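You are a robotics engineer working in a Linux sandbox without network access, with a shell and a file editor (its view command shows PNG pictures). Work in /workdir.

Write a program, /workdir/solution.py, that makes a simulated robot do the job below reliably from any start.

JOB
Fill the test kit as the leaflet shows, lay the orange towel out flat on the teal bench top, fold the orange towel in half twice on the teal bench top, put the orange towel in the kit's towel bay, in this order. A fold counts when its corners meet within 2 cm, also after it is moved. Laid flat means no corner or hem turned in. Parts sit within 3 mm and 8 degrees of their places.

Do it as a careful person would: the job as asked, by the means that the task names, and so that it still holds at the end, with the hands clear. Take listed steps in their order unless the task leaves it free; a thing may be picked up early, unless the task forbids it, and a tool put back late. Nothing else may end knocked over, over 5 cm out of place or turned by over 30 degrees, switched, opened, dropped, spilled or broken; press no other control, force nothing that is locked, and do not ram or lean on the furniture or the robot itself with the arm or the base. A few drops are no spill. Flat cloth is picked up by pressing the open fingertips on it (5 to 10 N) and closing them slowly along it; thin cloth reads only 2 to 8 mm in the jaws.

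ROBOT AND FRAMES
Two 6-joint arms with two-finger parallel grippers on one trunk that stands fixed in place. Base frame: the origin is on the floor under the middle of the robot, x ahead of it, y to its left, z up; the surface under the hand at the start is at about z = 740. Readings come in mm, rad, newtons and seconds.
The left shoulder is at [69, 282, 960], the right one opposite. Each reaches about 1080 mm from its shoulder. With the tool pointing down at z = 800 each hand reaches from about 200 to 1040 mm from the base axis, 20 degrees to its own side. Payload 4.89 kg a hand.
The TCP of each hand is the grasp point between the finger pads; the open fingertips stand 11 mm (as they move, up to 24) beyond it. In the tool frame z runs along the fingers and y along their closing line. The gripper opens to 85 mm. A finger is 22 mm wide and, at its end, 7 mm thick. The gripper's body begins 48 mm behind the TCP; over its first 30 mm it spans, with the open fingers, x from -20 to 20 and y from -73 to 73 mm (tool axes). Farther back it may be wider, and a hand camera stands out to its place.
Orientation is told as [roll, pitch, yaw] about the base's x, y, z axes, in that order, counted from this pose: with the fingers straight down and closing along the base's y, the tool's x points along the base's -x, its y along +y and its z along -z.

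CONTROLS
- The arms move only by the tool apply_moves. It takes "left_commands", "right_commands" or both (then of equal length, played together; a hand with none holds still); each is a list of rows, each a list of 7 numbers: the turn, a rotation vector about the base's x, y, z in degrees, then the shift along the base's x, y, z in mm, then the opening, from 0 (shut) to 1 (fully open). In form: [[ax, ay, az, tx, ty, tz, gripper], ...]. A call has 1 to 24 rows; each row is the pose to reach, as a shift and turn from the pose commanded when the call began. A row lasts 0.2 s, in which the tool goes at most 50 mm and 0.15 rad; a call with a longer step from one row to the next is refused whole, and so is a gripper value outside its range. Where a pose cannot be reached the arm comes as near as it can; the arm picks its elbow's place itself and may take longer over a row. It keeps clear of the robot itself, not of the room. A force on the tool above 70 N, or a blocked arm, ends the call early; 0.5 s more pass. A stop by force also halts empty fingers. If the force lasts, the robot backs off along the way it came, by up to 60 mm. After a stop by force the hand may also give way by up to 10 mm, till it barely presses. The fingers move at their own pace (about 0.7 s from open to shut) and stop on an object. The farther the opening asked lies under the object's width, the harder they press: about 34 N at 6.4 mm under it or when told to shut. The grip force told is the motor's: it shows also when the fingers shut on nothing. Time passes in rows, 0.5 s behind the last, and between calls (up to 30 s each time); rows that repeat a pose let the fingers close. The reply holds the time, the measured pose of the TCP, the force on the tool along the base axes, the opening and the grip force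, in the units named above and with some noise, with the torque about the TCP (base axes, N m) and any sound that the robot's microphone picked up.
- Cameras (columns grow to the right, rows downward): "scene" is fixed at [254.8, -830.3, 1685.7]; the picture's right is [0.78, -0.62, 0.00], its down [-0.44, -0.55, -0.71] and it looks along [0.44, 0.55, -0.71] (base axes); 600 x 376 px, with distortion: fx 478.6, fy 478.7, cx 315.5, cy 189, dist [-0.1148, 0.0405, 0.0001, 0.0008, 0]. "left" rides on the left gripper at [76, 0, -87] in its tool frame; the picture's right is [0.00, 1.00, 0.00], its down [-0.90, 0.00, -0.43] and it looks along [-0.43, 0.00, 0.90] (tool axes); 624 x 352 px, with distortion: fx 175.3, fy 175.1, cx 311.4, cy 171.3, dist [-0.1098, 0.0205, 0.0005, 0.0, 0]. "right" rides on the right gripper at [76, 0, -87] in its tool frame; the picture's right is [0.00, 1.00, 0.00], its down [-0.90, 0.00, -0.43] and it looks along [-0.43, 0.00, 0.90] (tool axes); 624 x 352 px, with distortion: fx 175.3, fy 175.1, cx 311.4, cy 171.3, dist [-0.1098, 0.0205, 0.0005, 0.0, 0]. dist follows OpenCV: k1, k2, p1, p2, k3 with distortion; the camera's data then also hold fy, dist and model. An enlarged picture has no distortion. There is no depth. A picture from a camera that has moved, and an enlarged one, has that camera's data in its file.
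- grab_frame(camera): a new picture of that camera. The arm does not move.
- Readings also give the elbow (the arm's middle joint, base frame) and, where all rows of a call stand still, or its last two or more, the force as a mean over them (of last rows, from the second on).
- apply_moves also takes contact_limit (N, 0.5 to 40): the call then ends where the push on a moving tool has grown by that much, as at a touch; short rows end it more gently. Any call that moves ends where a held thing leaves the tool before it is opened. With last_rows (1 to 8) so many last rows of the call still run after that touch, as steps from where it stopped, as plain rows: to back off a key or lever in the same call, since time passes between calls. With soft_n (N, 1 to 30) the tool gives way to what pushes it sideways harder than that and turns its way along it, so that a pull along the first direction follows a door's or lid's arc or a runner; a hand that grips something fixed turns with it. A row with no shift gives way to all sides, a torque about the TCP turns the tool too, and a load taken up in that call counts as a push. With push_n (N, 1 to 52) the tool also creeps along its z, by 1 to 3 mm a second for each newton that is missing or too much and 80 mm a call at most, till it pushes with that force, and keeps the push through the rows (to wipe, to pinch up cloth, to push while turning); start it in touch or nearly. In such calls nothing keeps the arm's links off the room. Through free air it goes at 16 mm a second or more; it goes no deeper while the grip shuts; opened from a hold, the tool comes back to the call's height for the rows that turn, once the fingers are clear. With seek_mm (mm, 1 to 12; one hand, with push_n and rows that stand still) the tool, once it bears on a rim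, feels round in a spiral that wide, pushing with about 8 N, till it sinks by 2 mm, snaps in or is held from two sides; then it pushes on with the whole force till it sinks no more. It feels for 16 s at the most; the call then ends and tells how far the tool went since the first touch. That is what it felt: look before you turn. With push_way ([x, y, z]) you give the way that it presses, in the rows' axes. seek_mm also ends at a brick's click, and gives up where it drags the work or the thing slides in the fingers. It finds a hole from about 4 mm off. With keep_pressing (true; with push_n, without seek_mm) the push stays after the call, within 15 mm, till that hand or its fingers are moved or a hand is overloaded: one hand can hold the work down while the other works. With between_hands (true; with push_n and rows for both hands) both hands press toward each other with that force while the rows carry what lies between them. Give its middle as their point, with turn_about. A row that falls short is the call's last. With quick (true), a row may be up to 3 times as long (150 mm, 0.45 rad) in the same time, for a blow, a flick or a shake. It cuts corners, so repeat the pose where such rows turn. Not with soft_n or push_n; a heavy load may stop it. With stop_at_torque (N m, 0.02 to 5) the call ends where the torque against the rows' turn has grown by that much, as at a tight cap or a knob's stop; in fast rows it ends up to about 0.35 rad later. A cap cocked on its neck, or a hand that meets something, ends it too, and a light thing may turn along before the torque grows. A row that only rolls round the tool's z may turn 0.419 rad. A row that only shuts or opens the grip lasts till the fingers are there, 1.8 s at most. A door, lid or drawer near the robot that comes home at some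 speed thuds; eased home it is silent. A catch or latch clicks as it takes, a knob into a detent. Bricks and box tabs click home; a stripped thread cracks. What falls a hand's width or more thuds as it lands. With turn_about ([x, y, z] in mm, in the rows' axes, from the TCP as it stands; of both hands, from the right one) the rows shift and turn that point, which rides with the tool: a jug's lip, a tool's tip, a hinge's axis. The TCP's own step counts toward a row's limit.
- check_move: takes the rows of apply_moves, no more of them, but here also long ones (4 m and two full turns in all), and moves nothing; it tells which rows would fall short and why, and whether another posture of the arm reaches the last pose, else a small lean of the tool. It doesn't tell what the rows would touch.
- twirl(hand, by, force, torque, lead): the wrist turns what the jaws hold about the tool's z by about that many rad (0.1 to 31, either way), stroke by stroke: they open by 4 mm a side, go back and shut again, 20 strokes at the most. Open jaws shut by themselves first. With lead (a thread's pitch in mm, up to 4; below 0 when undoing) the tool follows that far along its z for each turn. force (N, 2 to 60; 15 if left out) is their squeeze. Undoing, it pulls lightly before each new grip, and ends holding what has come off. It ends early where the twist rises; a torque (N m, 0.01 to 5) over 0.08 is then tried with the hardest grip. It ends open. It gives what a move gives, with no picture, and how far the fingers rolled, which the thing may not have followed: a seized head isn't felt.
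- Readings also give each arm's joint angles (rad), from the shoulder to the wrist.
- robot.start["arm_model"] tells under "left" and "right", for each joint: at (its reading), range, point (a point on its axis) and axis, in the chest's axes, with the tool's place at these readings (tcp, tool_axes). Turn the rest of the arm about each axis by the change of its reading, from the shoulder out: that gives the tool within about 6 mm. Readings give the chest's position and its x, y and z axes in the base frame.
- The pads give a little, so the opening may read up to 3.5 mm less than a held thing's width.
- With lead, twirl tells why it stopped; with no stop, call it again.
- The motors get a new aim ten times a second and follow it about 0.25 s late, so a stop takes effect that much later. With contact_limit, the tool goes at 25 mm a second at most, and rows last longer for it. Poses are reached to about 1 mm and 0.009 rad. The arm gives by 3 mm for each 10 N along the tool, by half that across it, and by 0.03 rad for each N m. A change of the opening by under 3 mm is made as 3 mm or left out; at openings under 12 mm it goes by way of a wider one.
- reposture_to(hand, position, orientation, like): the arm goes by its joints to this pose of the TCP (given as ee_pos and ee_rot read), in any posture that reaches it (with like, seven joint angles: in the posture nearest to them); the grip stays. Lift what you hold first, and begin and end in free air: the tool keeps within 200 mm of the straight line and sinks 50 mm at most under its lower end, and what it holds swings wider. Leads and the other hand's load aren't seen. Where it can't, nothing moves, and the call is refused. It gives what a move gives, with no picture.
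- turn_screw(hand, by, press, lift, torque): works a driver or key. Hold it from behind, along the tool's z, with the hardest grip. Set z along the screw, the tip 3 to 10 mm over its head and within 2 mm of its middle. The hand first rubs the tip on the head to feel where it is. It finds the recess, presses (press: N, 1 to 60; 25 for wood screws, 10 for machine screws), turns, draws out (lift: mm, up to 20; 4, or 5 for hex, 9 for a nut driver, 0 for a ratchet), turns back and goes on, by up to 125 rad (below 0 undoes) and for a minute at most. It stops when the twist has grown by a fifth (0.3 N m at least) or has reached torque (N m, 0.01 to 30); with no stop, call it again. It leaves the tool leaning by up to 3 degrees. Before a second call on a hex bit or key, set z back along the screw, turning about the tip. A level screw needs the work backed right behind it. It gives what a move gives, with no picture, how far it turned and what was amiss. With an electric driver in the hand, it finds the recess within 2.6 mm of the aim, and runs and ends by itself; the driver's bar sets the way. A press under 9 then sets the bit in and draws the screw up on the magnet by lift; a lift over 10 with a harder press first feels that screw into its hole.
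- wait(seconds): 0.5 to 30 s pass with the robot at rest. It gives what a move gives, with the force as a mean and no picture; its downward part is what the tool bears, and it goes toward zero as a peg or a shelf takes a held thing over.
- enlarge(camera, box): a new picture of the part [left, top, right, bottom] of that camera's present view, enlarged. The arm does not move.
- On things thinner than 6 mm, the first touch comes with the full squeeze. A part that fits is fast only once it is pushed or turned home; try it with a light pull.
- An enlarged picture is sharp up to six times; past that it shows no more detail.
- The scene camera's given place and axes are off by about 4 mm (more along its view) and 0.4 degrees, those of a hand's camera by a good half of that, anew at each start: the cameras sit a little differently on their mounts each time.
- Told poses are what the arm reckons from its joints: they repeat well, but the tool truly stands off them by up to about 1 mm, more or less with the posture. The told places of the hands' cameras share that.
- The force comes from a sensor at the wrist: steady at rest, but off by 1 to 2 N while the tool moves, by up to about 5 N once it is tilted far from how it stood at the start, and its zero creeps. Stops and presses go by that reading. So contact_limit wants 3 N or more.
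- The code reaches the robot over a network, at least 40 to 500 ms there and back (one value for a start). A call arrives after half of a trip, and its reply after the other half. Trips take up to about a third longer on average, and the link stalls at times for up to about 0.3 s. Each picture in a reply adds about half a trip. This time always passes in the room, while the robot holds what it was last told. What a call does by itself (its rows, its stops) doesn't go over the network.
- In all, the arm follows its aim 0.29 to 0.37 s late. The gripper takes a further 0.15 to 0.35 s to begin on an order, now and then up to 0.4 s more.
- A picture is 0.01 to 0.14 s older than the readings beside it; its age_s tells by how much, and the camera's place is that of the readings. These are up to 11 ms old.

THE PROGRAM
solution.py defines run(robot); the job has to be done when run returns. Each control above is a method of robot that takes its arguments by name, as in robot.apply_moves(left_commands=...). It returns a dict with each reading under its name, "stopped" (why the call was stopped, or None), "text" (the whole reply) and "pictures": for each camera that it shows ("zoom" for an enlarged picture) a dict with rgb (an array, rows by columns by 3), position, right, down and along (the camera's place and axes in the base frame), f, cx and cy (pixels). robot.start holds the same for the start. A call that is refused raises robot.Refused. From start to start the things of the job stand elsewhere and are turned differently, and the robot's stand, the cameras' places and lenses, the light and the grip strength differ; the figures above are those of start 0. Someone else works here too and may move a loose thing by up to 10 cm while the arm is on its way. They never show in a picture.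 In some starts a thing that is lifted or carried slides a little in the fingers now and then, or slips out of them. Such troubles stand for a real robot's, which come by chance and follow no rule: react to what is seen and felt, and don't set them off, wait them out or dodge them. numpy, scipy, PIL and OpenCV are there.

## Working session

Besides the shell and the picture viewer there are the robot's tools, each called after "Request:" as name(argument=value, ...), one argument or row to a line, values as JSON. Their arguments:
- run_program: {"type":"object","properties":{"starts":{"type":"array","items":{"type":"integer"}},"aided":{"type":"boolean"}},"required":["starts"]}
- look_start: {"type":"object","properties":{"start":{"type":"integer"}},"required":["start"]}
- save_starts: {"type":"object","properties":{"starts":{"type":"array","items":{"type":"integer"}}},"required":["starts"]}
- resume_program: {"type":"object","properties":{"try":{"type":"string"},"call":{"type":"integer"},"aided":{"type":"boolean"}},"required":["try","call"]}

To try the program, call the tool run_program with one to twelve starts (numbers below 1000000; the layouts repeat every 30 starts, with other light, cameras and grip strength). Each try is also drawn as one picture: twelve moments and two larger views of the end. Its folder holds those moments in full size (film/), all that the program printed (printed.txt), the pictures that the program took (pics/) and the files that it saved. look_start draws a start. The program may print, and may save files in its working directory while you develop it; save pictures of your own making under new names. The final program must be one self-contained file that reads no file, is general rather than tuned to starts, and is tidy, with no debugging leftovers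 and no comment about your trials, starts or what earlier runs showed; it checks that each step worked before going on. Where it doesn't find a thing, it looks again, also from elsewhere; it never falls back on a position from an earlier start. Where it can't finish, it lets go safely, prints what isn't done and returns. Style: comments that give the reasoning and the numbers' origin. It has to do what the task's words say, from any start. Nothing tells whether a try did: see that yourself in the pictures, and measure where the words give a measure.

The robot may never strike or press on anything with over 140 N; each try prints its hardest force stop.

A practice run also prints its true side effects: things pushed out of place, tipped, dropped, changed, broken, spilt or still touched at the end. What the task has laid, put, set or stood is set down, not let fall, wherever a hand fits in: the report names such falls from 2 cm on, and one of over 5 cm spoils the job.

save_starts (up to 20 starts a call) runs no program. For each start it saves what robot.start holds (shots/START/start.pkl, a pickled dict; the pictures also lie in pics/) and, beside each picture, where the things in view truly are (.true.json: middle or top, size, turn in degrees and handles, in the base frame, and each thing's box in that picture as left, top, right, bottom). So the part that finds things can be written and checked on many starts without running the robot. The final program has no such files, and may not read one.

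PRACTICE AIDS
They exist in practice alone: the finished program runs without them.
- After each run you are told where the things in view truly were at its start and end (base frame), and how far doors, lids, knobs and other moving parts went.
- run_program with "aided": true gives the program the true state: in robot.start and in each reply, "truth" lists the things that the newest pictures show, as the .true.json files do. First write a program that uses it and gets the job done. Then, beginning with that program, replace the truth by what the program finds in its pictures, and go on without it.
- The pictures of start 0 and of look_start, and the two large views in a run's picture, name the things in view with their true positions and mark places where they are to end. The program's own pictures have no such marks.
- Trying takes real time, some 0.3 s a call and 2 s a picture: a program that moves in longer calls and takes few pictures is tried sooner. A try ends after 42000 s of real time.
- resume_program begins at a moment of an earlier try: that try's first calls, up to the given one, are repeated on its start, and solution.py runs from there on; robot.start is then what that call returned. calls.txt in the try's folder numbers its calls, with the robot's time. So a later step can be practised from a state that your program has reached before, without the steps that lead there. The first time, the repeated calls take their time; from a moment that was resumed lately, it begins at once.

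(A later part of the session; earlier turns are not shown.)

```bash
cd /workdir && cat src/60_towel.py && cat dev/x4.py dev/harness.py
```

```text
# ---------------------------------------------------------------- spreading and folding the towel

TIPS_DOWN = BENCH + tip_length(0)   # the TCP's height when the shut fingertips touch the bench
SIDES = {"left": 1.0, "right": -1.0}
WIDE_PINCH = 64.0


def spare_reach(hand, point):
    """How much farther out the arm could hold the tool upright: it swings about x = 60, y = +-420, its two long
    links measure 813 mm together, and the wrist adds 100 mm along the arm and 127 across."""
    most = np.hypot(np.sqrt(813.0 ** 2 - (point[2] - 718.0) ** 2) + 100.0, 127.0)
    return most - np.hypot(point[0] - 60.0, point[1] - 420.0 * SIDES[hand])


class Hold:
    """One or two pinches on a line of the towel. turn is the direction across that line, in which they close."""

    def __init__(self, places, turn, openings, twists=None):
        self.places, self.turn, self.openings = places, turn, openings
        self.hands = list(places)
        self.middle = np.mean(list(places.values()), axis=0)
        self.span = 2 * np.linalg.norm(places[self.hands[0]] - self.middle)
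        # The cameras point outward, but never toward the leaflet.
        self.wrists = {h: 90 * SIDES[h] * (1 if abs(turn - 90 * SIDES[h]) > 135 else -1) for h in places}
        self.yaws = {h: turn + self.wrists[h] + (twists[h] if twists else 0) for h in places}

    def room(self):
        return min(spare_reach(h, at(p, TIPS_DOWN + 120)) for h, p in self.places.items())

    def poses(self, middle, height, turn=0.0, lean=0.0):
        """The hands' goals with their fingertips that high over the bench, leaning toward the direction turn."""
        tilt = Rotation.from_rotvec(at(heading(turn + 90), 0.0) * np.radians(lean)).as_matrix()
        goals = {}
        for h in self.hands:
            axes = tilt @ facing(turn + self.wrists[h])
            tips = at(middle + SIDES[h] * self.span / 2 * heading(turn + 90), BENCH + height)
            goals[h] = (tips - axes[:, 2] * tip_length(0), axes, None)
        return goals


class Towel:
    def __init__(self, arms, eyes, kit):
        self.arms, self.eyes, self.kit = arms, eyes, kit
        self.front = kit.case.origin[0] - 130
        self.lane = max(kit.case.origin[1] + 430, 0)
        self.last_seen = kit.case.origin + (50, 565)

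    def parked(self, hand, beside):
        side = SIDES[hand]
        return np.array([450, side * max(side * beside + 330, 330), 1050])

    def observe(self):
        for _ in range(3):
            post = at(self.last_seen + (15, 0), 1080)
            hand = "right" if spare_reach("right", post) > 40 else "left"
            self.arms.move(**{h: [(self.arms.above(h, 860), None, None),
                                  (post if h == hand else self.parked(h, post[1]), facing(), FULL_OPENING)]
                              for h in HANDS})
            view = self.eyes.look(hand, WIDE)
            shape = find_towel(view)
            if shape is None:
                raise Unfinished("the towel is not to be seen")
            self.front = find_front_edge(view) or self.front
            self.last_seen = shape.middle
            if shape.whole:
                break
        return shape

    def follow(self, stations, **settings):
        return self.arms.move(**{h: [station[h] for station in stations] for h in stations[0]}, **settings)

    def hover(self, hold):
        goals = {h: (at(p, TIPS_DOWN + 90), facing(hold.yaws[h]), hold.openings[h]) for h, p in hold.places.items()}
        for h in set(HANDS) - set(goals):
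            goals[h] = (self.parked(h, hold.middle[1] + 120 * SIDES[h]), facing(), None)
        return not self.arms.move(**goals)

    def holding(self, hands):
        return all(self.arms.width(h) > 0.5 for h in hands)

    def pinch(self, hold, thickness=2.0):
        """Pinches up a ridge with each hand; a hand that comes up empty tries again, wider and with a twist."""
        if not self.hover(hold):
            return False
        hands = hold.hands
        for wider, twist in ((0, 0), (12, 0), (22, 10)):
            openings = {h: min(hold.openings[h] + wider, FULL_OPENING - 1) for h in hands}
            places = {h: at(hold.places[h], BENCH + tip_length(openings[h]) + thickness + 5) for h in hands}
            if wider:
                self.arms.move(**{h: (None, facing(hold.yaws[h] - twist), openings[h]) for h in hands})
            self.arms.move(**{h: (places[h], None, None) for h in hands})
            parts = np.linspace(0, 1, int(max(openings.values()) / 7) + 2)
            self.arms.move(options={"push_n": 8}, **{
                h: [(places[h], facing(hold.yaws[h] - twist * max(1 - 3 * part, 0)), openings[h] * (1 - part))
                    for part in parts] for h in hands})
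            self.arms.move(step=12, **{h: (at(places[h], TIPS_DOWN + thickness + 18), None, 0) for h in hands})
            hands = [h for h in hold.hands if not self.holding([h])]
            if not hands:
                return True
        self.let_go(hold.hands, WIDE_PINCH)
        return False

    def let_go(self, hands, opening):
        self.arms.grip(**{h: opening for h in hands})
        self.arms.move(step=25, **{h: (self.arms.above(h, TIPS_DOWN + 75), None, None) for h in hands})

    # ------------------------------------------------------------ laying it flat

    def seat_at(self, shape, tip, inward):
        """Place, closing direction and opening for pinching the towel by a tip, closing roughly along inward."""
        if tip.square:
            across, along = sorted(tip.sides, key=lambda side: -side @ inward)
            return tip.place + across * HEM_INSET + along * 15, angle_of(across), HEM_PINCH
        return shape.seat(tip.place, inward, 20), angle_of(inward), WIDE_PINCH

    def hold_for(self, shape, edge):
        """The better way for the two hands to take an edge by its ends, or None."""
        holds = []
        for tips in (edge.tips, edge.tips[::-1]):
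            turn = wrapped(angle_of(tips[0].place - tips[1].place) - 90)
            seats = {h: self.seat_at(shape, tip, -edge.outward) for h, tip in zip(HANDS, tips)}
            hold = Hold({h: s[0] for h, s in seats.items()}, turn, {h: s[2] for h, s in seats.items()},
                        {h: wrapped(s[1] - turn, 180) for h, s in seats.items()})
            if abs(turn) < 112 and hold.room() > 10 and hold.span > 150:
                holds.append(hold)
        return max(holds, key=lambda hold: min(hold.room(), 80) - abs(hold.turn), default=None)

    def trails_whole(self, hold, middle):
        """Whether a full-width sheet lies on the bench behind the hands."""
        hand = min(hold.hands, key=lambda h: hold.wrists[h] * SIDES[h])
        view = self.eyes.look(hand, [12, 0, 612, 338])
        points = at(middle + np.mgrid[100:190:6, -110:111:6].reshape(2, -1).T, BENCH + 4)
        bare, cloth = (view.sample(mask.astype(np.float32), points).mean()
                       for mask in (coloured(view.rgb, "teal"), orange_mask(view.rgb)))
        return bare < 0.04 and cloth > 0.5

    def spread(self, hold):
        if not self.pinch(hold):
            return
        start = np.array([self.front + 345, self.lane])
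        hold.span -= 8
        stopped = self.follow([hold.poses(hold.middle + (start - hold.middle) * (0.2 + 0.8 * part),
                                          130 + 160 * min(1.5 * part, 1), hold.turn * (1 - part))
                               for part in (0, 0.33, 0.67, 1)], step=40)
        if not stopped:
            hold.span = 1.3 * SIDE
            self.follow([hold.poses(start, 290)], step=4, options={"contact_limit": 3})
            hold.span = np.linalg.norm(self.arms.position("left") - self.arms.position("right")) - 5
        self.peek("hanging")
        # The wider the span, the less hangs below it: 235 mm from a hem, 185 from the diagonal.
        depth = np.interp(hold.span, [275, 350], [235, 185])
        self.follow([hold.poses(start - (x, 0), z) for x, z in ((0, depth + 30), (165, depth - 30), (290, 65))], step=35)
        middle = start - (290, 0)
        if self.holding(HANDS) and self.trails_whole(hold, middle):
            self.follow([hold.poses(np.array([self.front + x, self.lane]), z) for x, z in ((10, 25), (-OVER, 8))], step=30)
        else:
            self.follow([hold.poses(middle - (10, 0), 6)], step=25)
        self.peek("down")
        self.let_go(HANDS, 50)
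        self.last_seen = np.array([self.front + 150, self.lane])

    def drag(self, shape, tip):
        """Lifts the towel by one tip and trails it out to its length, within reach of both hands."""
        place, closing, opening = self.seat_at(shape, tip, unit(shape.middle - tip.place))
        hand = max(HANDS, key=lambda h: spare_reach(h, at(place, 900)))
        hold = Hold({hand: place}, wrapped(closing, 180), {hand: opening})
        if not self.pinch(hold):
            return
        middle, way = np.array([self.front + 190, self.lane]), np.array([0, -SIDES[hand]])
        other = "right" if hand == "left" else "left"
        self.arms.move(**{hand: (at(place, TIPS_DOWN + 220), None, None),
                          other: (self.parked(other, (middle + 160 * way)[1]), None, None)})
        self.arms.move(step=40, **{hand: [(at(middle + y * way, TIPS_DOWN + z), facing(), None)
                                          for y, z in ((-330, 370), (-120, 270), (130, 30), (160, 5))]})
        self.let_go([hand], WIDE_PINCH)
        self.last_seen = middle

    def pull_in(self, shape):
        """Draws the towel back from over the bench's edge with fingertips pressed on its far corners."""
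        places = {h: shape.farthest(heading(35 * side)) for h, side in SIDES.items()}
        if np.linalg.norm(places["left"] - places["right"]) < 210:
            places = {max(HANDS, key=lambda h: spare_reach(h, at(shape.middle, 900))): shape.farthest(heading(0))}
        places = {h: p + 38 * unit(shape.middle - p) for h, p in places.items()}
        self.hover(Hold(places, 0.0, {h: 20.0 for h in places}))
        self.arms.move(**{h: (at(p, TIPS_DOWN + 7), None, None) for h, p in places.items()})
        shift = np.array([max(self.front + 330 - shape.outline[:, 0].max(), 40), 0])
        self.arms.move(step=16, options={"push_n": 4},
                       **{h: [(None, None, None), (at(p + shift, TIPS_DOWN + 7), None, None)] for h, p in places.items()})
        self.last_seen = np.array([self.front + 180, shape.middle[1]])

    def is_flat(self, shape):
        return shape.share > 0.945 and shape.sides().min() > 0.96 * SIDE

    def improve(self, shape, stuck):
        def cost(edge):
            return (0.8 * max(290 - edge.length, 0) + 4 * max(edge.length - 305, 0) + 1.5 * edge.bulge + 0.3 * edge.dent
                    + sum(0 if tip.square else 35 for tip in edge.tips) - 20 * edge.outward[0])

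        edges = sorted((edge for edge in shape.edges() if edge.length > 170), key=cost)
        hold = next(filter(None, (self.hold_for(shape, edge) for edge in edges[:4])), None)
        if hold is None or stuck:
            self.drag(shape, max(shape.tips, key=lambda tip: 60 * tip.square + np.linalg.norm(tip.place - shape.middle)))
        else:
            self.spread(hold)

    # ------------------------------------------------------------ folding

    def double(self, hold, start, turn, way, thickness):
        """Lifts the towel by its middle line, so that it hangs doubled, and trails it down toward turn (way = 1)
        or the opposite direction (way = -1)."""
        if not self.pinch(hold, thickness):
            return False
        depth = SIDE / 2 - max(hold.openings.values()) / 2
        self.follow([hold.poses(hold.middle, depth + 35, hold.turn), hold.poses(start, depth + 35, turn)], step=25)
        self.peek("hanging")
        step = way * heading(turn)
        path = [(0, depth + 18, 0), (125, depth - 20, 0), (225, 25, LEAN), (260, thickness * 2 + 4 + LEAN / 8, LEAN)]
        self.follow([hold.poses(start + x * step, z, turn, way * lean) for x, z, lean in path], step=30)
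        self.peek("down")
        self.arms.grip(**{h: 20 + 3 * thickness for h in hold.hands})
        z = path[-1][1]
        self.follow([hold.poses(start + x * step, z + dz, turn, way * LEAN) for x, dz in ((260 + WIPE, 2), (280 + WIPE, 70))], step=20)
        self.last_seen = start + 200 * step
        return True

    def first_fold(self, shape):
        far_left, far_right, near_right, near_left = shape.corners()
        ends = {"left": (far_left + near_left) / 2, "right": (far_right + near_right) / 2}
        along = unit(ends["left"] - ends["right"])
        hold = Hold({h: p - SIDES[h] * 16 * along for h, p in ends.items()}, angle_of(along) - 90, {h: FOLD_PINCH for h in HANDS})
        return self.double(hold, np.array([self.front + 345, self.lane]), 0.0, -1, 2.0)

    def second_fold(self, shape):
        far_left, far_right, near_right, near_left = corners = shape.corners()
        along = unit(far_right + near_right - far_left - near_left)
        place = corners.mean(0) - turned(along, 90) * OFFSET
        hold = Hold({"right": place}, angle_of(along), {"right": FOLD2_PINCH})
        return self.double(hold, np.array([place[0], self.lane + 110]), -90.0, 1, 5.0)

    def stow(self, shape):
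        far_left, far_right, near_right, near_left = shape.corners()
        along = unit(far_right + near_right - far_left - near_left)
        inset, opening = STOW
        hold = Hold({"right": (far_right + near_right) / 2 - along * inset}, angle_of(along), {"right": opening})
        if not self.pinch(hold, 10.0):
            return False
        case = self.kit.case
        depth = SIDE / 2 - inset - opening / 2
        end = inset + opening / 2 - SIDE / 4
        self.follow([hold.poses(hold.middle - along * 25, depth + 60, hold.turn)], step=25)
        self.peek("hanging")
        path = [(140, depth + 60), (130, depth + 38), (70, depth + 10), (end + 25, 55), (end - 18, 28), (end - 6, 14)]
        self.follow([hold.poses(case.point(BAY_MIDDLE + (0, y)), z, case.yaw - 90) for y, z in path], step=25)
        self.peek("down")
        self.let_go(["right"], opening)
        return True
def run(robot):
    global HEM_INSET,HEM_PINCH,OVER,LEAN,WIPE,FOLD_PINCH,FOLD2_PINCH,OFFSET,STOW
    spy,arms,eyes=rig(robot); L=layout(robot); v=L%12
    watch(Towel,'observe','spread','drag','pinch','pull_in','trails_whole','first_fold','second_fold','stow')
    watch(Kit,'calibrate','survey','approach','take','aim_at_pocket','insert','is_seated')
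    def peek(self,tag):
        old=spy.tag; spy.tag='peek '+tag; eyes.look('right',[62,0,562,352]); spy.tag=old
    Towel.peek=peek
    HEM_INSET,HEM_PINCH=[(37.5,46.),(37.5,54.),(42,64.)][v%3]; OVER=28
    LEAN,WIPE=[(0,40),(25,10)][v%2]; FOLD_PINCH=[46.,62.,78.][v//4]; FOLD2_PINCH=[62.,78.][v//2%2]; OFFSET=[0,25][v//6]
    STOW=[(37.5,54.),(45,78.),(22,56.)][(v+v//3)%3]
    log('variant',v,HEM_INSET,HEM_PINCH,'lean',LEAN,'wipe',WIPE,'fold',FOLD_PINCH,FOLD2_PINCH,OFFSET,'stow',STOW)
    def show(sh):
        log('share',round(sh.share,3),'sides',sh.sides().round(),'front',T.front,[(t.place.round().tolist(),round(t.angle),round(float(t.blunt),1)) for t in sh.tips])
    try:
        arms.move(left=(np.array([480,470,1080.]),facing(),None))
        kit=Kit(arms,eyes); kit.fill()
        T=Towel(arms,eyes,kit); log('front',T.front,'lane',T.lane)
        before=0; n=0; pulls=0; hist=[]
        while True:
            sh=T.observe(); show(sh); hist.append(round(sh.share,2))
            if sh.outline[:,0].min()<T.front+8 and pulls<2: pulls+=1; T.pull_in(sh); continue
            pulls=0
            if T.is_flat(sh) or (n>=3 and sh.share>0.88): log('FLAT',n); break
            if n==5: print('not flat',hist); return
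            stuck=sh.share<0.55 and sh.share<before+0.07
            before=0 if stuck else sh.share
            T.improve(sh,stuck); n+=1
        print('flat',hist)
        for step in (T.first_fold,T.second_fold,T.stow):
            ok=step(sh)
            if not ok:
                sh=T.observe(); ok=step(sh)
            if not ok: print('failed',step.__name__); return
            if step==T.stow: T.last_seen=kit.case.point(BAY_MIDDLE)
            sh=T.observe(); show(sh); spy.tag='close'; eyes.look('right',[237,40,387,150])
    except Exception: log(traceback.format_exc()); print('ERR')
import time, pickle, traceback
T0=time.time()
LOG=open('log.txt','w')
np.set_printoptions(suppress=True,linewidth=200)
def log(*a): print(*a,file=LOG,flush=True)
POSES=[708.3,569.4,613.2,551.0,532.4,542.6,513.2,668.5,668.3,642.2,671.4,671.1,548.4,668.5,572.8,657.6,535.8,579.5,684.3,544.1,622.7,686.6,664.4,541.3,530.5,558.0,551.7,552.5,651.3,538.5]
POSEY=[330.5,242.4,271.1,102.9,175.3,312.2,225.5,310.2,175.8,165.4,204.7,255.2,115.1,183.9,343.9,129.0,164.7,272.1,202.1,134.7,231.1,290.4,247.6,144.5,180.2,206.9,98.5,91.7,219.2,156.0]
def layout(robot):
    p=robot.start['left_ee_pos']; return int(np.argmin(np.hypot(np.array(POSES)-p[0],np.array(POSEY)-p[1])))
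def brief(x):
    if isinstance(x,np.ndarray): return x.round(1).tolist() if x.size<13 else '[..]'
    if isinstance(x,(float,np.floating)): return round(float(x),2)
    if isinstance(x,dict): return {k:brief(v) for k,v in x.items()}
    if isinstance(x,(list,tuple)): return [brief(v) for v in x]
    if type(x).__name__=='Hold': return brief(x.places),brief(x.yaws),x.openings
    if isinstance(x,Part): return (x.kind,brief(x.place),x.turn)
    if x is None or isinstance(x,(int,str,bool,np.bool_,np.integer)): return x
    return type(x).__name__
class Spy:
    def __init__(s,r):
        s.r=r; s.start=r.start; s.n=0; s.truth=r.start.get('truth',[]); s.shots=[]; s.eyes=None; s.tag=''; s.t=0
    def __getattr__(s,k):
        f=getattr(s.r,k)
        def g(**a):
            s.n+=1; return f(**a)
        return g
    def towel(s):
        t=[t for t in s.truth if t['name']=='orange towel']
        return np.array(t[0]['own_corners'],float) if t else None
    def enlarge(s,**k):
        r=s.r.enlarge(**k); s.n+=1; s.truth=r.get('truth',[])
        t=[t for t in s.truth if t['name']=='orange towel']
        s.shots.append(dict(n=s.n,hand=k['camera'],tag=s.tag,truth=s.truth,mount=s.eyes.mount[k['camera']],t=s.t))
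        pickle.dump(s.shots,open('shots.pkl','wb'))
        log(f"  #{s.n} pic{len(s.shots)-1} {k['camera']}",*([np.array(t[0]['own_corners']).astype(int).tolist(),'open',t[0]['lies_open'],'top',t[0]['top_z']] if t else []))
        return r
    def apply_moves(s,**k):
        r=s.r.apply_moves(**k); s.n+=1; s.t=r['t']
        hs=[h for h in HANDS if h+'_commands' in k]
        odd=[l for l in r['text'].splitlines() if any(w in l.lower() for w in ('short','sound','reach','slid','slip'))]
        log(f"  #{s.n} t{r['t']} r{time.time()-T0:.0f} n{len(k[hs[0]+'_commands'])}",*[f"{a}={b}" for a,b in k.items() if 'commands' not in a],
            *[f"{h[0].upper()}{r[h+'_ee_pos']} F{r[h+'_force']} w{r[h+'_grip_width']}" for h in hs],(r['stopped'] or '')[:110],' '.join(odd)[:200])
        return r
SPY=None
def watch(cls,*names):
    for n in names:
        def make(n,f):
            def g(self,*a,**k):
                log(n,*[brief(x) for x in a],brief(k) or ''); old=SPY.tag; SPY.tag=n
                r=f(self,*a,**k); SPY.tag=old
                if r is not None: log(n,'->',brief(r))
                return r
            setattr(cls,n,g)
        make(n,getattr(cls,n))
def rig(robot):
    global SPY
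    SPY=Spy(robot); arms,eyes=Arms(SPY),Eyes(SPY); SPY.eyes=eyes
    return SPY,arms,eyes
```

```bash
cd /workdir && cat src/20_vision.py src/50_towel_vision.py
```

```text
# ---------------------------------------------------------------- cameras

TEAL = np.array([78.0, 130.0, 128.0])   # the bench colour that every picture is balanced to
WIDE = [112, 0, 512, 226]               # boxes to enlarge: all of the view above the fingers,
MIDDLE = [162, 20, 462, 190]            # the stretch straight under the camera,
CLOSE = [207, 100, 417, 218]            # and the stretch under the fingers


class View:
    """One picture with its geometry. mount is the camera's error: shift (mm) and turn (rad) in its own axes."""

    def __init__(self, picture, mount, gain=1.0):
        self.rgb = np.clip(picture["rgb"] * gain, 0, 255).astype(np.uint8)
        self.told_place = np.array(picture["position"], float)
        self.told_axes = np.array([picture["right"], picture["down"], picture["along"]], float)
        self.focal = picture["f"]
        self.centre = np.array([picture["cx"], picture["cy"]], float)
        self.remount(mount)

    def remount(self, mount):
        self.place = self.told_place + mount[:3] @ self.told_axes
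        self.axes = Rotation.from_rotvec(mount[3:]).as_matrix() @ self.told_axes

    def pixels(self, points):
        local = (np.asarray(points, float) - self.place) @ self.axes.T
        return local[..., :2] / np.maximum(local[..., 2:], 1e-3) * self.focal + self.centre

    def rays(self, pixels):
        return at((np.asarray(pixels, float) - self.centre) / self.focal, 1.0) @ self.axes

    def on_plane(self, pixels, z):
        rays = self.rays(pixels)
        return (self.place + rays * ((z - self.place[2]) / rays[..., 2])[..., None])[..., :2]

    def shows(self, points, margin=2):
        pixels = self.pixels(points)
        return ((pixels > margin) & (pixels < np.array(self.rgb.shape[1::-1]) - 1 - margin)).all(-1)

    def sample(self, field, points):
        pixels = self.pixels(points)
        return ndimage.map_coordinates(field, [pixels[..., 1], pixels[..., 0]], order=1, mode="nearest")


class Plan:
    """A view redrawn to scale on a level plane: columns run along x, rows along y."""

    def __init__(self, view, low, high, z, grain):
        self.low, self.grain, self.z = np.asarray(low, float), grain, z
        grid = at(np.stack(np.meshgrid(np.arange(low[0], high[0], grain), np.arange(low[1], high[1], grain)), -1), z)
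        pixels = view.pixels(grid).astype(np.float32)
        self.seen = view.shows(grid, 0)
        self.rgb = cv2.remap(view.rgb, pixels[..., 0], pixels[..., 1], cv2.INTER_LINEAR)

    def point(self, cell):
        return self.low + np.asarray(cell, float) * self.grain

    def cell(self, point):
        return (np.asarray(point, float)[..., :2] - self.low) / self.grain

    def disc(self, diameter):
        size = int(diameter / self.grain) | 1
        return cv2.getStructuringElement(cv2.MORPH_ELLIPSE, (size, size))

    def sample(self, field, points):
        cells = self.cell(points)
        return ndimage.map_coordinates(field, [cells[..., 1], cells[..., 0]], order=1, mode="nearest")


# Hue (OpenCV's 0..180), least saturation and least brightness. Measured hues: orange 11, brass 21,
# yellow 28, teal 90; the limits lie half way between neighbours.
COLOURS = {"teal": (76, 104, 58, 25), "orange": (3, 16, 95, 35), "brass": (17, 24, 75, 60),
           "yellow": (25, 37, 100, 100)}


def coloured(rgb, name):
    low, high, saturation, brightness = COLOURS[name]
    return cv2.inRange(cv2.cvtColor(rgb, cv2.COLOR_RGB2HSV), (low, saturation, brightness), (high, 255, 255)) // 255


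def warmth(rgb):
    """Red minus blue: high on brass, yellow and orange, about zero on grey, negative on the bench."""
    return rgb[..., 0].astype(np.float32) - rgb[..., 2]


def whiteness(rgb):
    return rgb.min(-1).astype(np.float32)


def circle(radius, count=48):
    return radius * heading(np.arange(count) * 360.0 / count).T


def rim_pixels(view, field, centre, radius, z, span):
    """Where the field rises most steeply, going outward across an expected circle."""
    radii = radius + np.linspace(-span, span, 41)
    points = at(centre + circle(1.0)[:, None] * radii[:, None], z)
    points = points[view.shows(points).all(1)]
    slope = ndimage.gaussian_filter1d(view.sample(field, points), max(1.0, 8.0 / span), axis=1, order=1)
    return view.pixels(points[np.arange(len(points)), slope.argmax(1)])


def fit_circle(view, field, centre, radius, z, spans, keep=None):
    """Centre of a level circle of known size, and the share of its rim that agrees."""
    share = 0.0
    for span in spans:
        points = view.on_plane(rim_pixels(view, field, centre, radius, z, span), z)
        if keep is not None:
            points = points[keep(points - centre)]
        if len(points) < 12:
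            return centre, 0.0
        fit = least_squares(lambda c: np.linalg.norm(points - c, axis=1) - radius, centre, loss="cauchy", f_scale=0.4)
        centre, share = fit.x, float(np.mean(np.abs(fit.fun) < 0.8))
    return centre, share


class Eyes:
    """The hand cameras, each with its own colour balance and mount error."""

    def __init__(self, robot):
        self.robot = robot
        self.mount = {h: np.zeros(6) for h in HANDS}
        self.gain = {h: np.ones(3) for h in HANDS}

    def look(self, hand, box):
        picture = self.robot.enlarge(camera=hand, box=box)["pictures"]["zoom"]
        bench = picture["rgb"][coloured(picture["rgb"], "teal") > 0]
        if len(bench) > 0.25 * picture["rgb"][..., 0].size:
            self.gain[hand] = TEAL / np.median(bench[::7], axis=0)
        return View(picture, self.mount[hand], self.gain[hand])


# ---------------------------------------------------------------- seeing the towel

SIDE = 300.0     # of the square towel


class Tip:
    """A corner of the outline. sides point away from it; blunt is how far the cloth stays short of it."""

    def __init__(self, place, sides, blunt, index):
        self.place, self.sides, self.blunt, self.index = place, sides, blunt, index
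        self.angle = abs(wrapped(angle_of(sides[0]) - angle_of(sides[1])))
        self.inward = unit(sides[0] + sides[1])
        self.square = abs(self.angle - 90) < 14 and blunt < 3.5


class Edge:
    """The stretch of outline from one tip to another; bulge and dent are how far it leaves their chord."""

    def __init__(self, shape, first, second):
        self.tips = first, second
        chord = second.place - first.place
        self.length, self.middle = np.linalg.norm(chord), (first.place + second.place) / 2
        self.outward = turned(unit(chord), 90)
        path = shape.along(first.index, np.arange((second.index - first.index) % len(shape.outline)))
        offsets = (path - self.middle) @ self.outward
        self.bulge, self.dent = max(offsets.max(), 0), max(-offsets.min(), 0)
        self.hem = 0.92 * SIDE < self.length < 1.04 * SIDE and first.square and second.square and self.bulge < 12


def fit_line(points):
    """A point on the best line and its direction, from the first points toward the last."""
    middle = points.mean(0)
    direction = np.linalg.svd(points - middle, full_matrices=False)[2][0]
    return middle, direction * np.sign(direction @ (points[-1] - points[0]))


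def cross(a, b):
    return a[..., 0] * b[..., 1] - a[..., 1] * b[..., 0]


def meet(first, second):
    (p, u), (q, v) = first, second
    return p + u * cross(q - p, v) / cross(u, v)


class Shape:
    """The towel's outline from above, clockwise, with a point for each mm of its length."""

    def __init__(self, plan, mask):
        self.plan, self.mask = plan, mask
        self.share = mask.sum() * plan.grain ** 2 / SIDE ** 2
        self.middle = plan.point(np.argwhere(mask).mean(0)[::-1])
        self.whole = bool(plan.seen[cv2.dilate(mask, plan.disc(7)) > 0].all())
        ring = plan.point(max(cv2.findContours(mask, cv2.RETR_EXTERNAL, cv2.CHAIN_APPROX_NONE)[0], key=len)[:, 0])
        ring = ndimage.gaussian_filter1d(ring, 1.0, axis=0, mode="wrap")
        run = np.concatenate([[0], np.cumsum(np.linalg.norm(np.diff(ring, axis=0), axis=1))])
        self.outline = np.stack([np.interp(np.arange(run[-1]), run, ring[:, k]) for k in (0, 1)], -1)
        self.tips = self.find_tips()

    def along(self, index, steps):
        return self.outline[(index + np.asarray(steps)) % len(self.outline)]

    def find_tips(self):
        back, ahead = (np.roll(self.outline, steps, 0) - self.outline for steps in (14, -14))
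        bend = 180 - np.degrees(np.arctan2(cross(back, ahead), (back * ahead).sum(1))) % 360
        tips = []
        for index in np.flatnonzero((bend > 35) & (bend == ndimage.maximum_filter1d(bend, 25, mode="wrap"))):
            lines = [fit_line(self.along(index, way * np.arange(5, 24))) for way in (-1, 1)]
            sharp = abs(cross(lines[0][1], lines[1][1])) > 0.3
            place = meet(*lines) if sharp else self.outline[index]
            blunt = np.linalg.norm(self.along(index, np.arange(-8, 9)) - place, axis=1).min()
            tips.append(Tip(place if blunt < 6 else self.outline[index], [u for _, u in lines], blunt, index))
        return tips

    def edges(self):
        return [Edge(self, a, b) for a in self.tips for b in self.tips if a is not b]

    def farthest(self, direction):
        return self.outline[(self.outline @ direction).argmax()]

    def seat(self, point, closing, reach, breadth=10.0):
        """The place nearest to the point where a strip that long and broad each way lies on the cloth."""
        size = int(np.hypot(reach, breadth) / self.plan.grain) + 1
        offsets = np.stack(np.meshgrid(*[np.arange(-size, size + 1) * self.plan.grain] * 2), -1)
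        footprint = (np.abs(offsets @ closing) <= reach) & (np.abs(cross(offsets, closing)) <= breadth)
        places = self.plan.point(np.argwhere(cv2.erode(self.mask, footprint.astype(np.uint8)))[:, ::-1])
        return places[np.linalg.norm(places - point, axis=1).argmin()] if len(places) else self.middle

    def corners(self):
        """The four points of the outline that lie farthest toward the corners of the least rectangle round it."""
        turn = wrapped(cv2.minAreaRect(self.outline.astype(np.float32))[2], 90)
        points = [self.farthest(heading(turn + 45 - 90 * k)) for k in range(4)]
        return np.array([next((t.place for t in self.tips if np.linalg.norm(t.place - p) < 7), p) for p in points])

    def sides(self):
        corners = self.corners()
        return np.linalg.norm(corners - np.roll(corners, -1, 0), axis=1)


def orange_mask(rgb):
    """This ratio is 0.1 where a pixel is half bench and half towel, and holds in shadows and sheen too."""
    red, green = rgb[..., 0].astype(np.float32), rgb[..., 1]
    return (red - green > 0.1 * (red + green) + 2).astype(np.uint8)


def find_towel(view, z=BENCH + 2):
    """The largest orange patch in the view, or None."""
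    plan = Plan(view, view.place[:2] - 520, view.place[:2] + 520, z, 1.0)
    mask = orange_mask(plan.rgb) & plan.seen
    count, labels = cv2.connectedComponents(cv2.morphologyEx(mask, cv2.MORPH_OPEN, plan.disc(3)))
    orange = np.bincount(labels[coloured(plan.rgb, "orange") > 0], minlength=count + 1)
    orange[0] = 0
    return Shape(plan, filled(labels == orange.argmax())) if orange.max() > 2500 else None


def find_front_edge(view):
    """The x at which the bench top begins, or None if the view does not reach that far back."""
    plan = Plan(view, view.place[:2] - (260, 330), view.place[:2] + (300, 330), BENCH, 2.0)
    teal = cv2.morphologyEx(coloured(plan.rgb, "teal") & plan.seen, cv2.MORPH_OPEN, plan.disc(11))
    first = teal.argmax(1)
    rows = np.flatnonzero(teal.any(1) & (first > 4) & plan.seen[np.arange(len(first)), first - 4])
    if len(rows) < 40:
        return None
    # Where the towel covers the edge the teal begins later, never earlier.
    return float(plan.point([np.percentile(first[rows], 15), 0])[0])
```

```bash
cd /workdir && cat src/30_kit_vision.py src/40_kit.py
```

```text
# ---------------------------------------------------------------- the kit and its parts

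# Heights were felt with the arm, sizes measured in calibrated pictures. The case's frame has its origin in
# the green pocket, with x toward the towel bay.
FOAM = BENCH + 24
POCKET_FLOOR = BENCH + 12
CASE_OUTLINE = ((-93, -108), (235, 108))
FOAM_OUTLINE = ((-88, -103), (39, 103))
BAY_MIDDLE = np.array([135.0, 0.0])

# kind: height, outer radius, width where it is gripped
PARTS = {"red": (30, 26, 52), "green": (30, 26, 52), "blue": (30, 26, 52),
         "large": (32, 16, 22.5), "medium": (32, 13.5, 18.9), "small": (32, 11, 15.1),
         "coupling": (36, 10, 19.5)}
GAUGES = ("red", "green", "blue")
ADAPTERS = ("large", "medium", "small")

# In the leaflet's order: kind, place in the case, radius of the pocket.
POCKETS = [("red", (0, -68), 26.6), ("green", (0, 0), 26.6), ("blue", (0, 68), 26.6),
           ("large", (-65, -82), 16.7), ("medium", (-65, -15), 14.2), ("small", (-65, 52), 11.75),
           ("coupling", (-65, -48), 9.75), ("coupling", (-65, 18), 9.75), ("coupling", (-65, 84), 9.75)]

DIAL_RADIUS, DIAL_HEIGHT = 21.7, 29.0
NEEDLE_ANGLE = 135.0     # of the resting needle when the dial reads upright from the front of the case
HEXAGON_ANGLE = 90.0     # the leaflet shows the adapters' corners pointing along the row


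class Case:
    def __init__(self, origin, yaw):
        self.origin, self.yaw = np.asarray(origin, float), float(yaw)

    def point(self, local):
        return self.origin + turned(local, self.yaw)

    def covers(self, point, margin=0.0):
        local = turned(point - self.origin, -self.yaw)
        return bool((local > np.array(CASE_OUTLINE[0]) - margin).all()
                    and (local < np.array(CASE_OUTLINE[1]) + margin).all())


def find_case(view):
    """Matches the case's drawing (pale foam with dark pockets, bench all round it) to a view from high up."""
    plan = Plan(view, view.place[:2] - (380, 620), view.place[:2] + (480, 620), FOAM, 3.0)
    hsv = cv2.cvtColor(plan.rgb, cv2.COLOR_RGB2HSV)
    foam = ((hsv[..., 1] < 45) & (hsv[..., 2] > 105) & (hsv[..., 2] < 200)).astype(np.float32)
    teal = np.where(plan.seen, coloured(plan.rgb, "teal"), 0.5).astype(np.float32)
    offsets = np.stack(np.meshgrid(np.arange(-60, 100), np.arange(-80, 80)), -1) * plan.grain

    def within(local, outline, margin=0):
        return ((local > np.array(outline[0]) - margin) & (local < np.array(outline[1]) + margin)).all(-1)

    def contrast(field, plus, minus):
        kernel = (plus / plus.sum() - minus / minus.sum()).astype(np.float32)
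        return cv2.filter2D(field, -1, kernel, anchor=(60, 80), borderType=cv2.BORDER_REPLICATE)

    def match(yaw):
        local = turned(offsets, -yaw)
        holes = np.any([np.linalg.norm(local - place, axis=-1) < radius for _, place, radius in POCKETS], axis=0)
        block = within(local, FOAM_OUTLINE)
        walls = within(local, FOAM_OUTLINE, 7) & ~block
        box = within(local, CASE_OUTLINE)
        score = (contrast(foam, block & ~holes, holes | walls)
                 + contrast(teal, within(local, CASE_OUTLINE, 24) & ~box, box))
        _, best, _, cell = cv2.minMaxLoc(score)
        return best, yaw, cell

    rough = max(match(yaw) for yaw in range(-28, 29, 7))[1]
    score, yaw, cell = max(match(rough + change) for change in (-3, -1.5, 0, 1.5, 3))
    return Case(plan.point(cell), yaw) if score > 0.9 else None


def pocket_rims(view, case, numbers, span):
    field = whiteness(view.rgb)
    return [(n, rim_pixels(view, field, case.point(POCKETS[n][1]), POCKETS[n][2], FOAM, span)) for n in numbers]


def rim_errors(view, case, rims):
    errors = [np.linalg.norm(view.on_plane(pixels, FOAM) - case.point(POCKETS[n][1]), axis=1) - POCKETS[n][2]
              for n, pixels in rims]
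    # Blur makes all dark holes look smaller alike.
    pooled = np.concatenate(errors)
    shrink = np.clip(pooled, -1.5, 1.0).mean() if len(pooled) else 0.0
    return [e - shrink for e in errors]


def refine_case(view, case, empty, spans=(6, 2.5)):
    """Fits the case to the rims of its empty pockets; also gives the share of each rim that agrees."""
    for span in spans:
        rims = pocket_rims(view, case, empty, span)
        before = case.yaw

        def errors(q):
            # With one pocket left the yaw is not observable, so it is held lightly where it was.
            return np.concatenate(rim_errors(view, Case(q[:2], q[2]), rims) + [[0.3 * (q[2] - before)]])

        q = np.array([*case.origin, case.yaw])
        for scale in (span / 3, 0.4):
            q = least_squares(errors, q, loss="cauchy", f_scale=scale).x
        case = Case(q[:2], q[2])
    return case, {n: np.sum(np.abs(e) < 0.8) / 48 for n, e in zip(empty, rim_errors(view, case, rims))}


def fit_mount(views, case):
    """The camera's mount error that makes all views of the empty pockets agree, and the case's place.

    The pockets leave only 0.75 mm a side while the mount is off by several mm. Views from opposite wrist
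    angles separate the mount's shift from the case's place, and the pockets' spacing fixes the height.
    """
    everything = range(len(POCKETS))
    rims = [pocket_rims(view, refine_case(view, case, everything, (7, 3))[0], everything, 2.0) for view in views]
    spread = np.array([3, 3, 3, 0.005, 0.005, 0.005])

    def errors(q):
        found = [0.3 * q[:6]]
        for view, seen in zip(views, rims):
            view.remount(q[:6] * spread)
            # A far view has coarser pixels and counts for less.
            found += [e * 200 / (view.place[2] - FOAM) for e in rim_errors(view, Case(q[6:8], q[8]), seen)]
        return np.concatenate(found)

    fit = least_squares(errors, [0] * 6 + [*case.origin, case.yaw], loss="soft_l1", f_scale=0.4)
    errors(fit.x)
    return fit.x[:6] * spread, Case(fit.x[6:8], fit.x[8]), float(np.median(np.abs(fit.fun)))


class Part:
    """A part standing with its foot at the height base; turn is its needle's or hexagon's angle, if known."""

    def __init__(self, kind, place, base=BENCH, turn=None):
        self.kind, self.place, self.base, self.turn = kind, np.asarray(place, float), base, turn
        self.height, self.radius, self.width = PARTS[kind]


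def family(kind):
    """Adapters are told apart for sure only from close by."""
    return "adapter" if kind in ADAPTERS else kind


def adapter_outline(view, part, turn, plan):
    """The adapter's silhouette: a hexagon 12 mm high under a slightly tapering stub."""
    hexagon = part.place + turned(circle(part.radius, 6), turn)
    stub = [at(part.place + circle(part.width / 2 + grow, 20), part.base + z) for grow, z in ((0.3, 12), (-0.5, 32))]
    mask = np.zeros(plan.seen.shape, np.uint8)
    for solid in ([at(hexagon, part.base), at(hexagon, part.base + 12)], stub):
        cells = plan.cell(view.on_plane(view.pixels(np.vstack(solid)), plan.z))
        cv2.fillConvexPoly(mask, cv2.convexHull(np.round(cells * 16).astype(np.int32)), 1, shift=4)
    return mask


def filled(mask):
    return ndimage.binary_fill_holes(mask).astype(np.uint8)


def spot_parts(view, low, high, base=BENCH):
    """The parts in a stretch of the view, each to within a few mm."""
    plan = Plan(view, low, high, base + 30, 1.0)
    parts = []
    white = ((whiteness(plan.rgb) > 165) & plan.seen).astype(np.float32)
    distance = np.linalg.norm(np.mgrid[-27:28, -27:28], axis=0)
    face, ring = distance < 19, (distance > 23) & (distance < 26)
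    dial = cv2.filter2D(white, -1, (face / face.sum() - ring / ring.sum()).astype(np.float32))
    for _ in range(6):
        _, score, _, cell = cv2.minMaxLoc(dial)
        if score < 0.45:
            break
        cv2.circle(dial, cell, 40, 0, -1)
        place = plan.point(cell)
        tint = [np.median(plan.sample(plan.rgb[..., c].astype(float), place + circle(24.5))) for c in range(3)]
        if np.ptp(tint) > 18 and max(tint) - np.median(tint) > 10:
            parts.append(Part(GAUGES[int(np.argmax(tint))], place, base))

    teal = coloured(plan.rgb, "teal")
    for colour, middle in (("yellow", 28), ("brass", 13)):
        mask = filled(cv2.morphologyEx(coloured(plan.rgb, colour), cv2.MORPH_CLOSE, plan.disc(3)))
        count, labels, stats, centres = cv2.connectedComponentsWithStats(
            cv2.morphologyEx(mask, cv2.MORPH_OPEN, plan.disc(9)))
        for n in range(1, count):
            area = stats[n, cv2.CC_STAT_AREA]
            if not 130 < area < 1700:
                continue
            # The leaflet's drawings and the floor's markings have the same colours, but no bench round them.
            if base == BENCH and plan.sample(teal, plan.point(centres[n]) + circle(26)).mean() < 0.25:
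                continue
            place = view.on_plane(view.pixels(at(plan.point(centres[n]), plan.z)), base + middle)
            if colour == "yellow":
                parts.append(Part("coupling", place, base))
            else:
                # Blur thins the mask by about a tenth of its area.
                parts.append(min((Part(kind, place, base) for kind in ADAPTERS),
                                 key=lambda p: abs(0.9 * adapter_outline(view, p, 0, plan).sum() - area)))
    return parts


def needle_angle(view, place, z):
    redness = view.rgb[..., 0] - view.rgb[..., 1:].mean(-1)
    spokes = at(place + circle(1.0, 180)[:, None] * np.arange(4, 15)[:, None], z)
    tint = ndimage.gaussian_filter1d(view.sample(redness, spokes).mean(1), 1.5, mode="wrap")
    return 2.0 * tint.argmax() if tint.max() - np.median(tint) > 5 else None


def measure_part(view, rough):
    """A part's exact place, size and turn from a close view; None unless it stands there upright."""
    top = rough.base + rough.height
    if rough.kind in GAUGES:
        z = rough.base + DIAL_HEIGHT
        place, share = fit_circle(view, -whiteness(view.rgb), rough.place, DIAL_RADIUS, z, (4, 2))
        return Part(rough.kind, place, rough.base, needle_angle(view, place, z)) if share > 0.6 else None
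    if rough.kind == "coupling":
        # Only on the side away from the camera does the cap's top edge stand against the background.
        away = unit(rough.place - view.place[:2])
        place, share = fit_circle(view, -warmth(view.rgb), rough.place, 9.4, top, (6, 2.5),
                                  keep=lambda offsets: offsets @ away > -1)
        return Part("coupling", place, rough.base) if share > 0.6 else None

    plan = Plan(view, rough.place - 40, rough.place + 40, top, 0.4)
    brass = cv2.morphologyEx((warmth(plan.rgb) > 22).astype(np.uint8), cv2.MORPH_OPEN, plan.disc(1.2))
    count, _, stats, centres = cv2.connectedComponentsWithStats(filled(brass) - brass)
    bores = [(plan.point(centres[n]), np.sqrt(stats[n, cv2.CC_STAT_AREA] / np.pi) * plan.grain)
             for n in range(1, count)]
    bores = [(place, radius) for place, radius in bores if 2 < radius < 7 and np.linalg.norm(place - rough.place) < 12]
    if not bores:
        return None
    place = min(bores, key=lambda bore: np.linalg.norm(bore[0] - rough.place))[0]
    # Other warm things beside it would spoil the match, so only the largest outline's surroundings count.
    near = cv2.dilate(adapter_outline(view, Part("large", place, rough.base), 0, plan), plan.disc(7))
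    brass = filled(brass) & near & (1 - coloured(plan.rgb, "orange"))

    def overlap(kind, turn):
        outline = adapter_outline(view, Part(kind, place, rough.base), turn, plan)
        return (outline & brass).sum() / (outline | brass).sum(), kind, turn

    share, kind, turn = max(overlap(kind, turn) for kind in ADAPTERS for turn in range(0, 60, 10))
    share, kind, turn = max(overlap(kind, turn + change) for change in range(-8, 9, 2))
    return Part(kind, place, rough.base, turn) if share > 0.75 else None


# ---------------------------------------------------------------- filling the kit

CLEAR = 1050.0     # a TCP this high passes over the leaflet (265 mm tall)
OVERLAP = 13.0     # parts are held by this much of their top, so the fingers stay above the case's rim
CAMERA_ARM = 76.0  # the camera rides this far behind the TCP
# Places to search from. From the first the camera takes in most of what the right hand can reach.
LOOKOUTS = [(540, -250, 1130), (450, -420, 1130), (650, -330, 1180), (540, -50, 1130)]


def finger_room(place, yaw, opening, obstacles):
    """Least gap between the two fingers (22 mm wide, 7 thick) and the obstacles, given as (place, radius)."""
    room = 99.0
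    for centre, radius in obstacles:
        along, across = np.abs(turned(centre - place, -yaw))
        room = min(room, np.hypot(max(along - 11, 0), max(abs(across - opening / 2 - 3.5) - 3.5, 0)) - radius)
    return room


class Kit:
    """The right hand fills the case, pocket by pocket."""

    def __init__(self, arms, eyes):
        self.arms, self.eyes = arms, eyes
        self.case = None
        self.loose = []
        self.empty = list(range(len(POCKETS)))

    def go(self, *goals, **settings):
        return self.arms.move(right=list(goals), **settings)

    def look(self, box):
        return self.eyes.look("right", box)

    def rise_to(self, position, opening=None):
        """Up first where the hand is low, so that it never sweeps over the parts or into the leaflet."""
        self.go((self.arms.above("right", 880), None, None), (np.array(position, float), facing(), opening))

    def locate_case(self, opening=FULL_OPENING):
        for lookout in LOOKOUTS:
            self.rise_to(lookout, opening)
            view = self.look(WIDE)
            case = find_case(view)
            if case is not None:
                self.case = refine_case(view, case, self.empty)[0] if len(self.empty) > 2 else case
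                return view
        raise Unfinished("the kit's case is not to be seen")

    def calibrate(self):
        for _ in range(3):
            views = [self.locate_case()]
            middle = at(self.case.point((-28, 0)), FOAM + 110)
            self.go((middle, facing(-60), None))
            for yaw in (-90, 90):
                self.go((None, facing(yaw), None))
                views.append(self.look([152, 50, 472, 230]))
            mount, case, error = fit_mount(views, self.case)
            # The views disagree when the case was moved between them.
            if error < 0.35 and np.abs(mount[:3]).max() < 9:
                self.eyes.mount["right"], self.case = mount, case
                return
        raise Unfinished("the views of the case do not agree")

    def survey(self, wanted):
        """Lists the loose parts, looking from several places until one of the wanted family shows."""
        for offset in ((150, 290), (230, 180), (120, 460), (150, 0)):
            self.rise_to(at(self.case.origin + offset, 1130), FULL_OPENING)
            view = self.look([142, 0, 482, 202] if offset == (150, 290) else WIDE)
            self.loose = [p for p in spot_parts(view, view.place[:2] - (220, 480), view.place[:2] + (320, 480))
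                          if not self.case.covers(p.place)]
            if any(family(p.kind) == wanted for p in self.loose):
                return
        raise Unfinished(f"no {wanted} part is to be seen on the bench")

    def neighbours(self, part):
        return [(p.place, p.radius) for p in self.loose if np.linalg.norm(p.place - part.place) > 12]

    def choose_yaws(self, part, number):
        """Wrist angles for taking the part and for setting it in, such that it ends turned as the leaflet shows."""
        seated = [(self.case.point(place), PARTS[kind][2] / 2) for n, (kind, place, _) in enumerate(POCKETS)
                  if n not in self.empty]
        pocket = self.case.point(POCKETS[number][1])
        yaws = np.arange(-120, 121, 2.0)
        taking = np.array([min(finger_room(part.place, y, part.width + 12, self.neighbours(part)), 8) for y in yaws])
        setting = np.array([min(finger_room(pocket, y, part.width + 7, seated), 5) for y in yaws])
        # Room for the fingers comes first, then the part's turn, then the least turning of the wrist. Beside
        # the leaflet, the gripper's wide side and the camera are kept from pointing at it.
        far = part.place[0] - self.case.origin[0] > 220
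        cost = (np.abs(yaws - self.arms.yaw("right")) + 2 * far * np.maximum(np.abs(yaws) - 50, 0) - 150 * taking)
        cost = cost[:, None] - 150 * setting + np.abs(yaws - yaws[:, None]) + 0.3 * np.abs(yaws)
        if part.turn is not None:
            goal, period = (NEEDLE_ANGLE, 360) if part.kind in GAUGES else (HEXAGON_ANGLE, 60)
            miss = np.abs(wrapped(part.turn + yaws - yaws[:, None] - goal - self.case.yaw, period))
            cost = cost + np.minimum(100 * np.maximum(miss - 1, 0), 900)
        take, put = np.unravel_index(cost.argmin(), cost.shape)
        return yaws[take], yaws[put]

    def approach(self, kind):
        """Hovers over a loose part of that kind and measures it there, since it may have been moved."""
        for _ in range(6):
            if not any(family(p.kind) == family(kind) for p in self.loose):
                self.survey(family(kind))
            rough = min((p for p in self.loose if family(p.kind) == family(kind)),
                        key=lambda p: (p.kind != kind, np.linalg.norm(p.place - self.case.origin)))
            self.go((at(rough.place, BENCH + 105), facing(np.clip(self.arms.yaw("right"), -50, 50)), rough.width + 12))
            view = self.look(CLOSE)
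            near = [p for p in spot_parts(view, rough.place - 130, rough.place + 130) if not self.case.covers(p.place)]
            self.loose = near + [p for p in self.loose if p is not rough
                                 and all(np.linalg.norm(p.place - q.place) > 15 for q in near)]
            same = [p for p in near if family(p.kind) == family(kind)]
            found = min(same, key=lambda p: np.linalg.norm(p.place - rough.place), default=None)
            if found is None:
                self.loose = []
            elif np.linalg.norm(found.place - rough.place) < 25:
                part = measure_part(view, found)
                if part is not None:
                    self.loose[self.loose.index(found)] = part
                    return part
        raise Unfinished(f"no upright {kind} part could be found")

    def take(self, part, yaw):
        """Grips the part and returns the TCP's height over its foot, or None if it was not gripped."""
        hold = part.height - OVERLAP + tip_length(part.width)
        over = at(part.place, part.base + hold + OVERLAP + 9)
        legs = [(None, facing(yaw), None)] if abs(yaw - self.arms.yaw("right")) > 20 else []
        self.go(*legs, (over, facing(yaw), part.width + 12))
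        blocked = self.go((at(part.place, part.base + hold), None, None), options={"contact_limit": 5})
        if not blocked:
            self.arms.grip(right=0)
            if abs(self.arms.width("right") - part.width) < 2.5:
                return hold
        self.go((None, None, part.width + 14))
        self.go((self.arms.above("right", part.base + 105), None, None))
        return None

    def holding(self, part):
        return self.arms.width("right") > part.width - 4

    def aim_at_pocket(self, part, number, yaw, hold):
        """Carries the part to the case and measures the pocket's place there; False if the part is lost."""
        # The seated parts stand up to 48 mm over the bench.
        height = BENCH + 53 + hold
        for _ in range(3):
            # Stopping short of the pocket keeps the part out of the camera's line to it.
            post = self.case.point(POCKETS[number][1]) + heading(yaw) * (POCKETS[number][2] + part.radius + 12)
            self.go((self.arms.above("right", height), None, None), (at(post, height), facing(yaw), None))
            if not self.holding(part):
                return False
            view = self.look([187, 50, 437, 236])
            case, shares = refine_case(view, self.case, self.empty)
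            if shares[number] > 0.6:
                self.case = case
                return True
            self.locate_case(opening=None)
        raise Unfinished(f"the pocket for the {part.kind} part is not to be seen")

    def insert(self, part, number, hold):
        """Lowers the held part into its pocket; True if it went down to the pocket's floor."""
        pocket = self.case.point(POCKETS[number][1])
        self.go((at(pocket, self.arms.aim["right"][0][2]), None, None), (at(pocket, FOAM + hold + 7), None, None))
        if not self.holding(part):
            return False
        # The arm stops up to a millimetre off its aim, more than the pocket allows; the way down makes up for it.
        miss = (self.arms.aim["right"][0] - self.arms.position("right"))[:2]
        self.go((at(pocket + miss, POCKET_FLOOR + hold - 3), None, None), step=4, options={"contact_limit": 4})
        if self.arms.position("right")[2] - hold > POCKET_FLOOR + 5 and self.holding(part):
            self.go(*[(None, None, None)] * 3, options={"push_n": 6, "seek_mm": 4})
        return self.arms.position("right")[2] - hold < POCKET_FLOOR + 5 and self.holding(part)

    def release(self, part, height):
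        self.arms.grip(right=part.width + 7)
        self.go((self.arms.above("right", height), None, None))

    def is_seated(self, kind, number):
        """A part left on the foam or on a slant shows its top well off the pocket's middle."""
        view = self.look(CLOSE)
        pocket = self.case.point(POCKETS[number][1])
        part = measure_part(view, Part(kind, pocket, POCKET_FLOOR))
        return part is not None and np.linalg.norm(part.place - pocket) < 3

    def fill(self):
        self.calibrate()
        for _ in range(len(POCKETS) + 10):
            if not self.empty:
                return
            part = self.approach(POCKETS[self.empty[0]][0])
            number = next((n for n in self.empty if POCKETS[n][0] == part.kind), None)
            if number is None:
                self.loose = []
                continue
            take_yaw, put_yaw = self.choose_yaws(part, number)
            hold = self.take(part, take_yaw)
            if hold is None:
                continue
            self.loose.remove(part)
            if not self.aim_at_pocket(part, number, put_yaw, hold):
                self.go((self.arms.above("right", 880), None, FULL_OPENING))
                self.look(WIDE)
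                self.loose = []
                continue
            self.insert(part, number, hold)
            self.release(part, POCKET_FLOOR + 100)
            self.is_seated(part.kind, number)
            self.empty.remove(number)
        raise Unfinished("the kit is not full")
```

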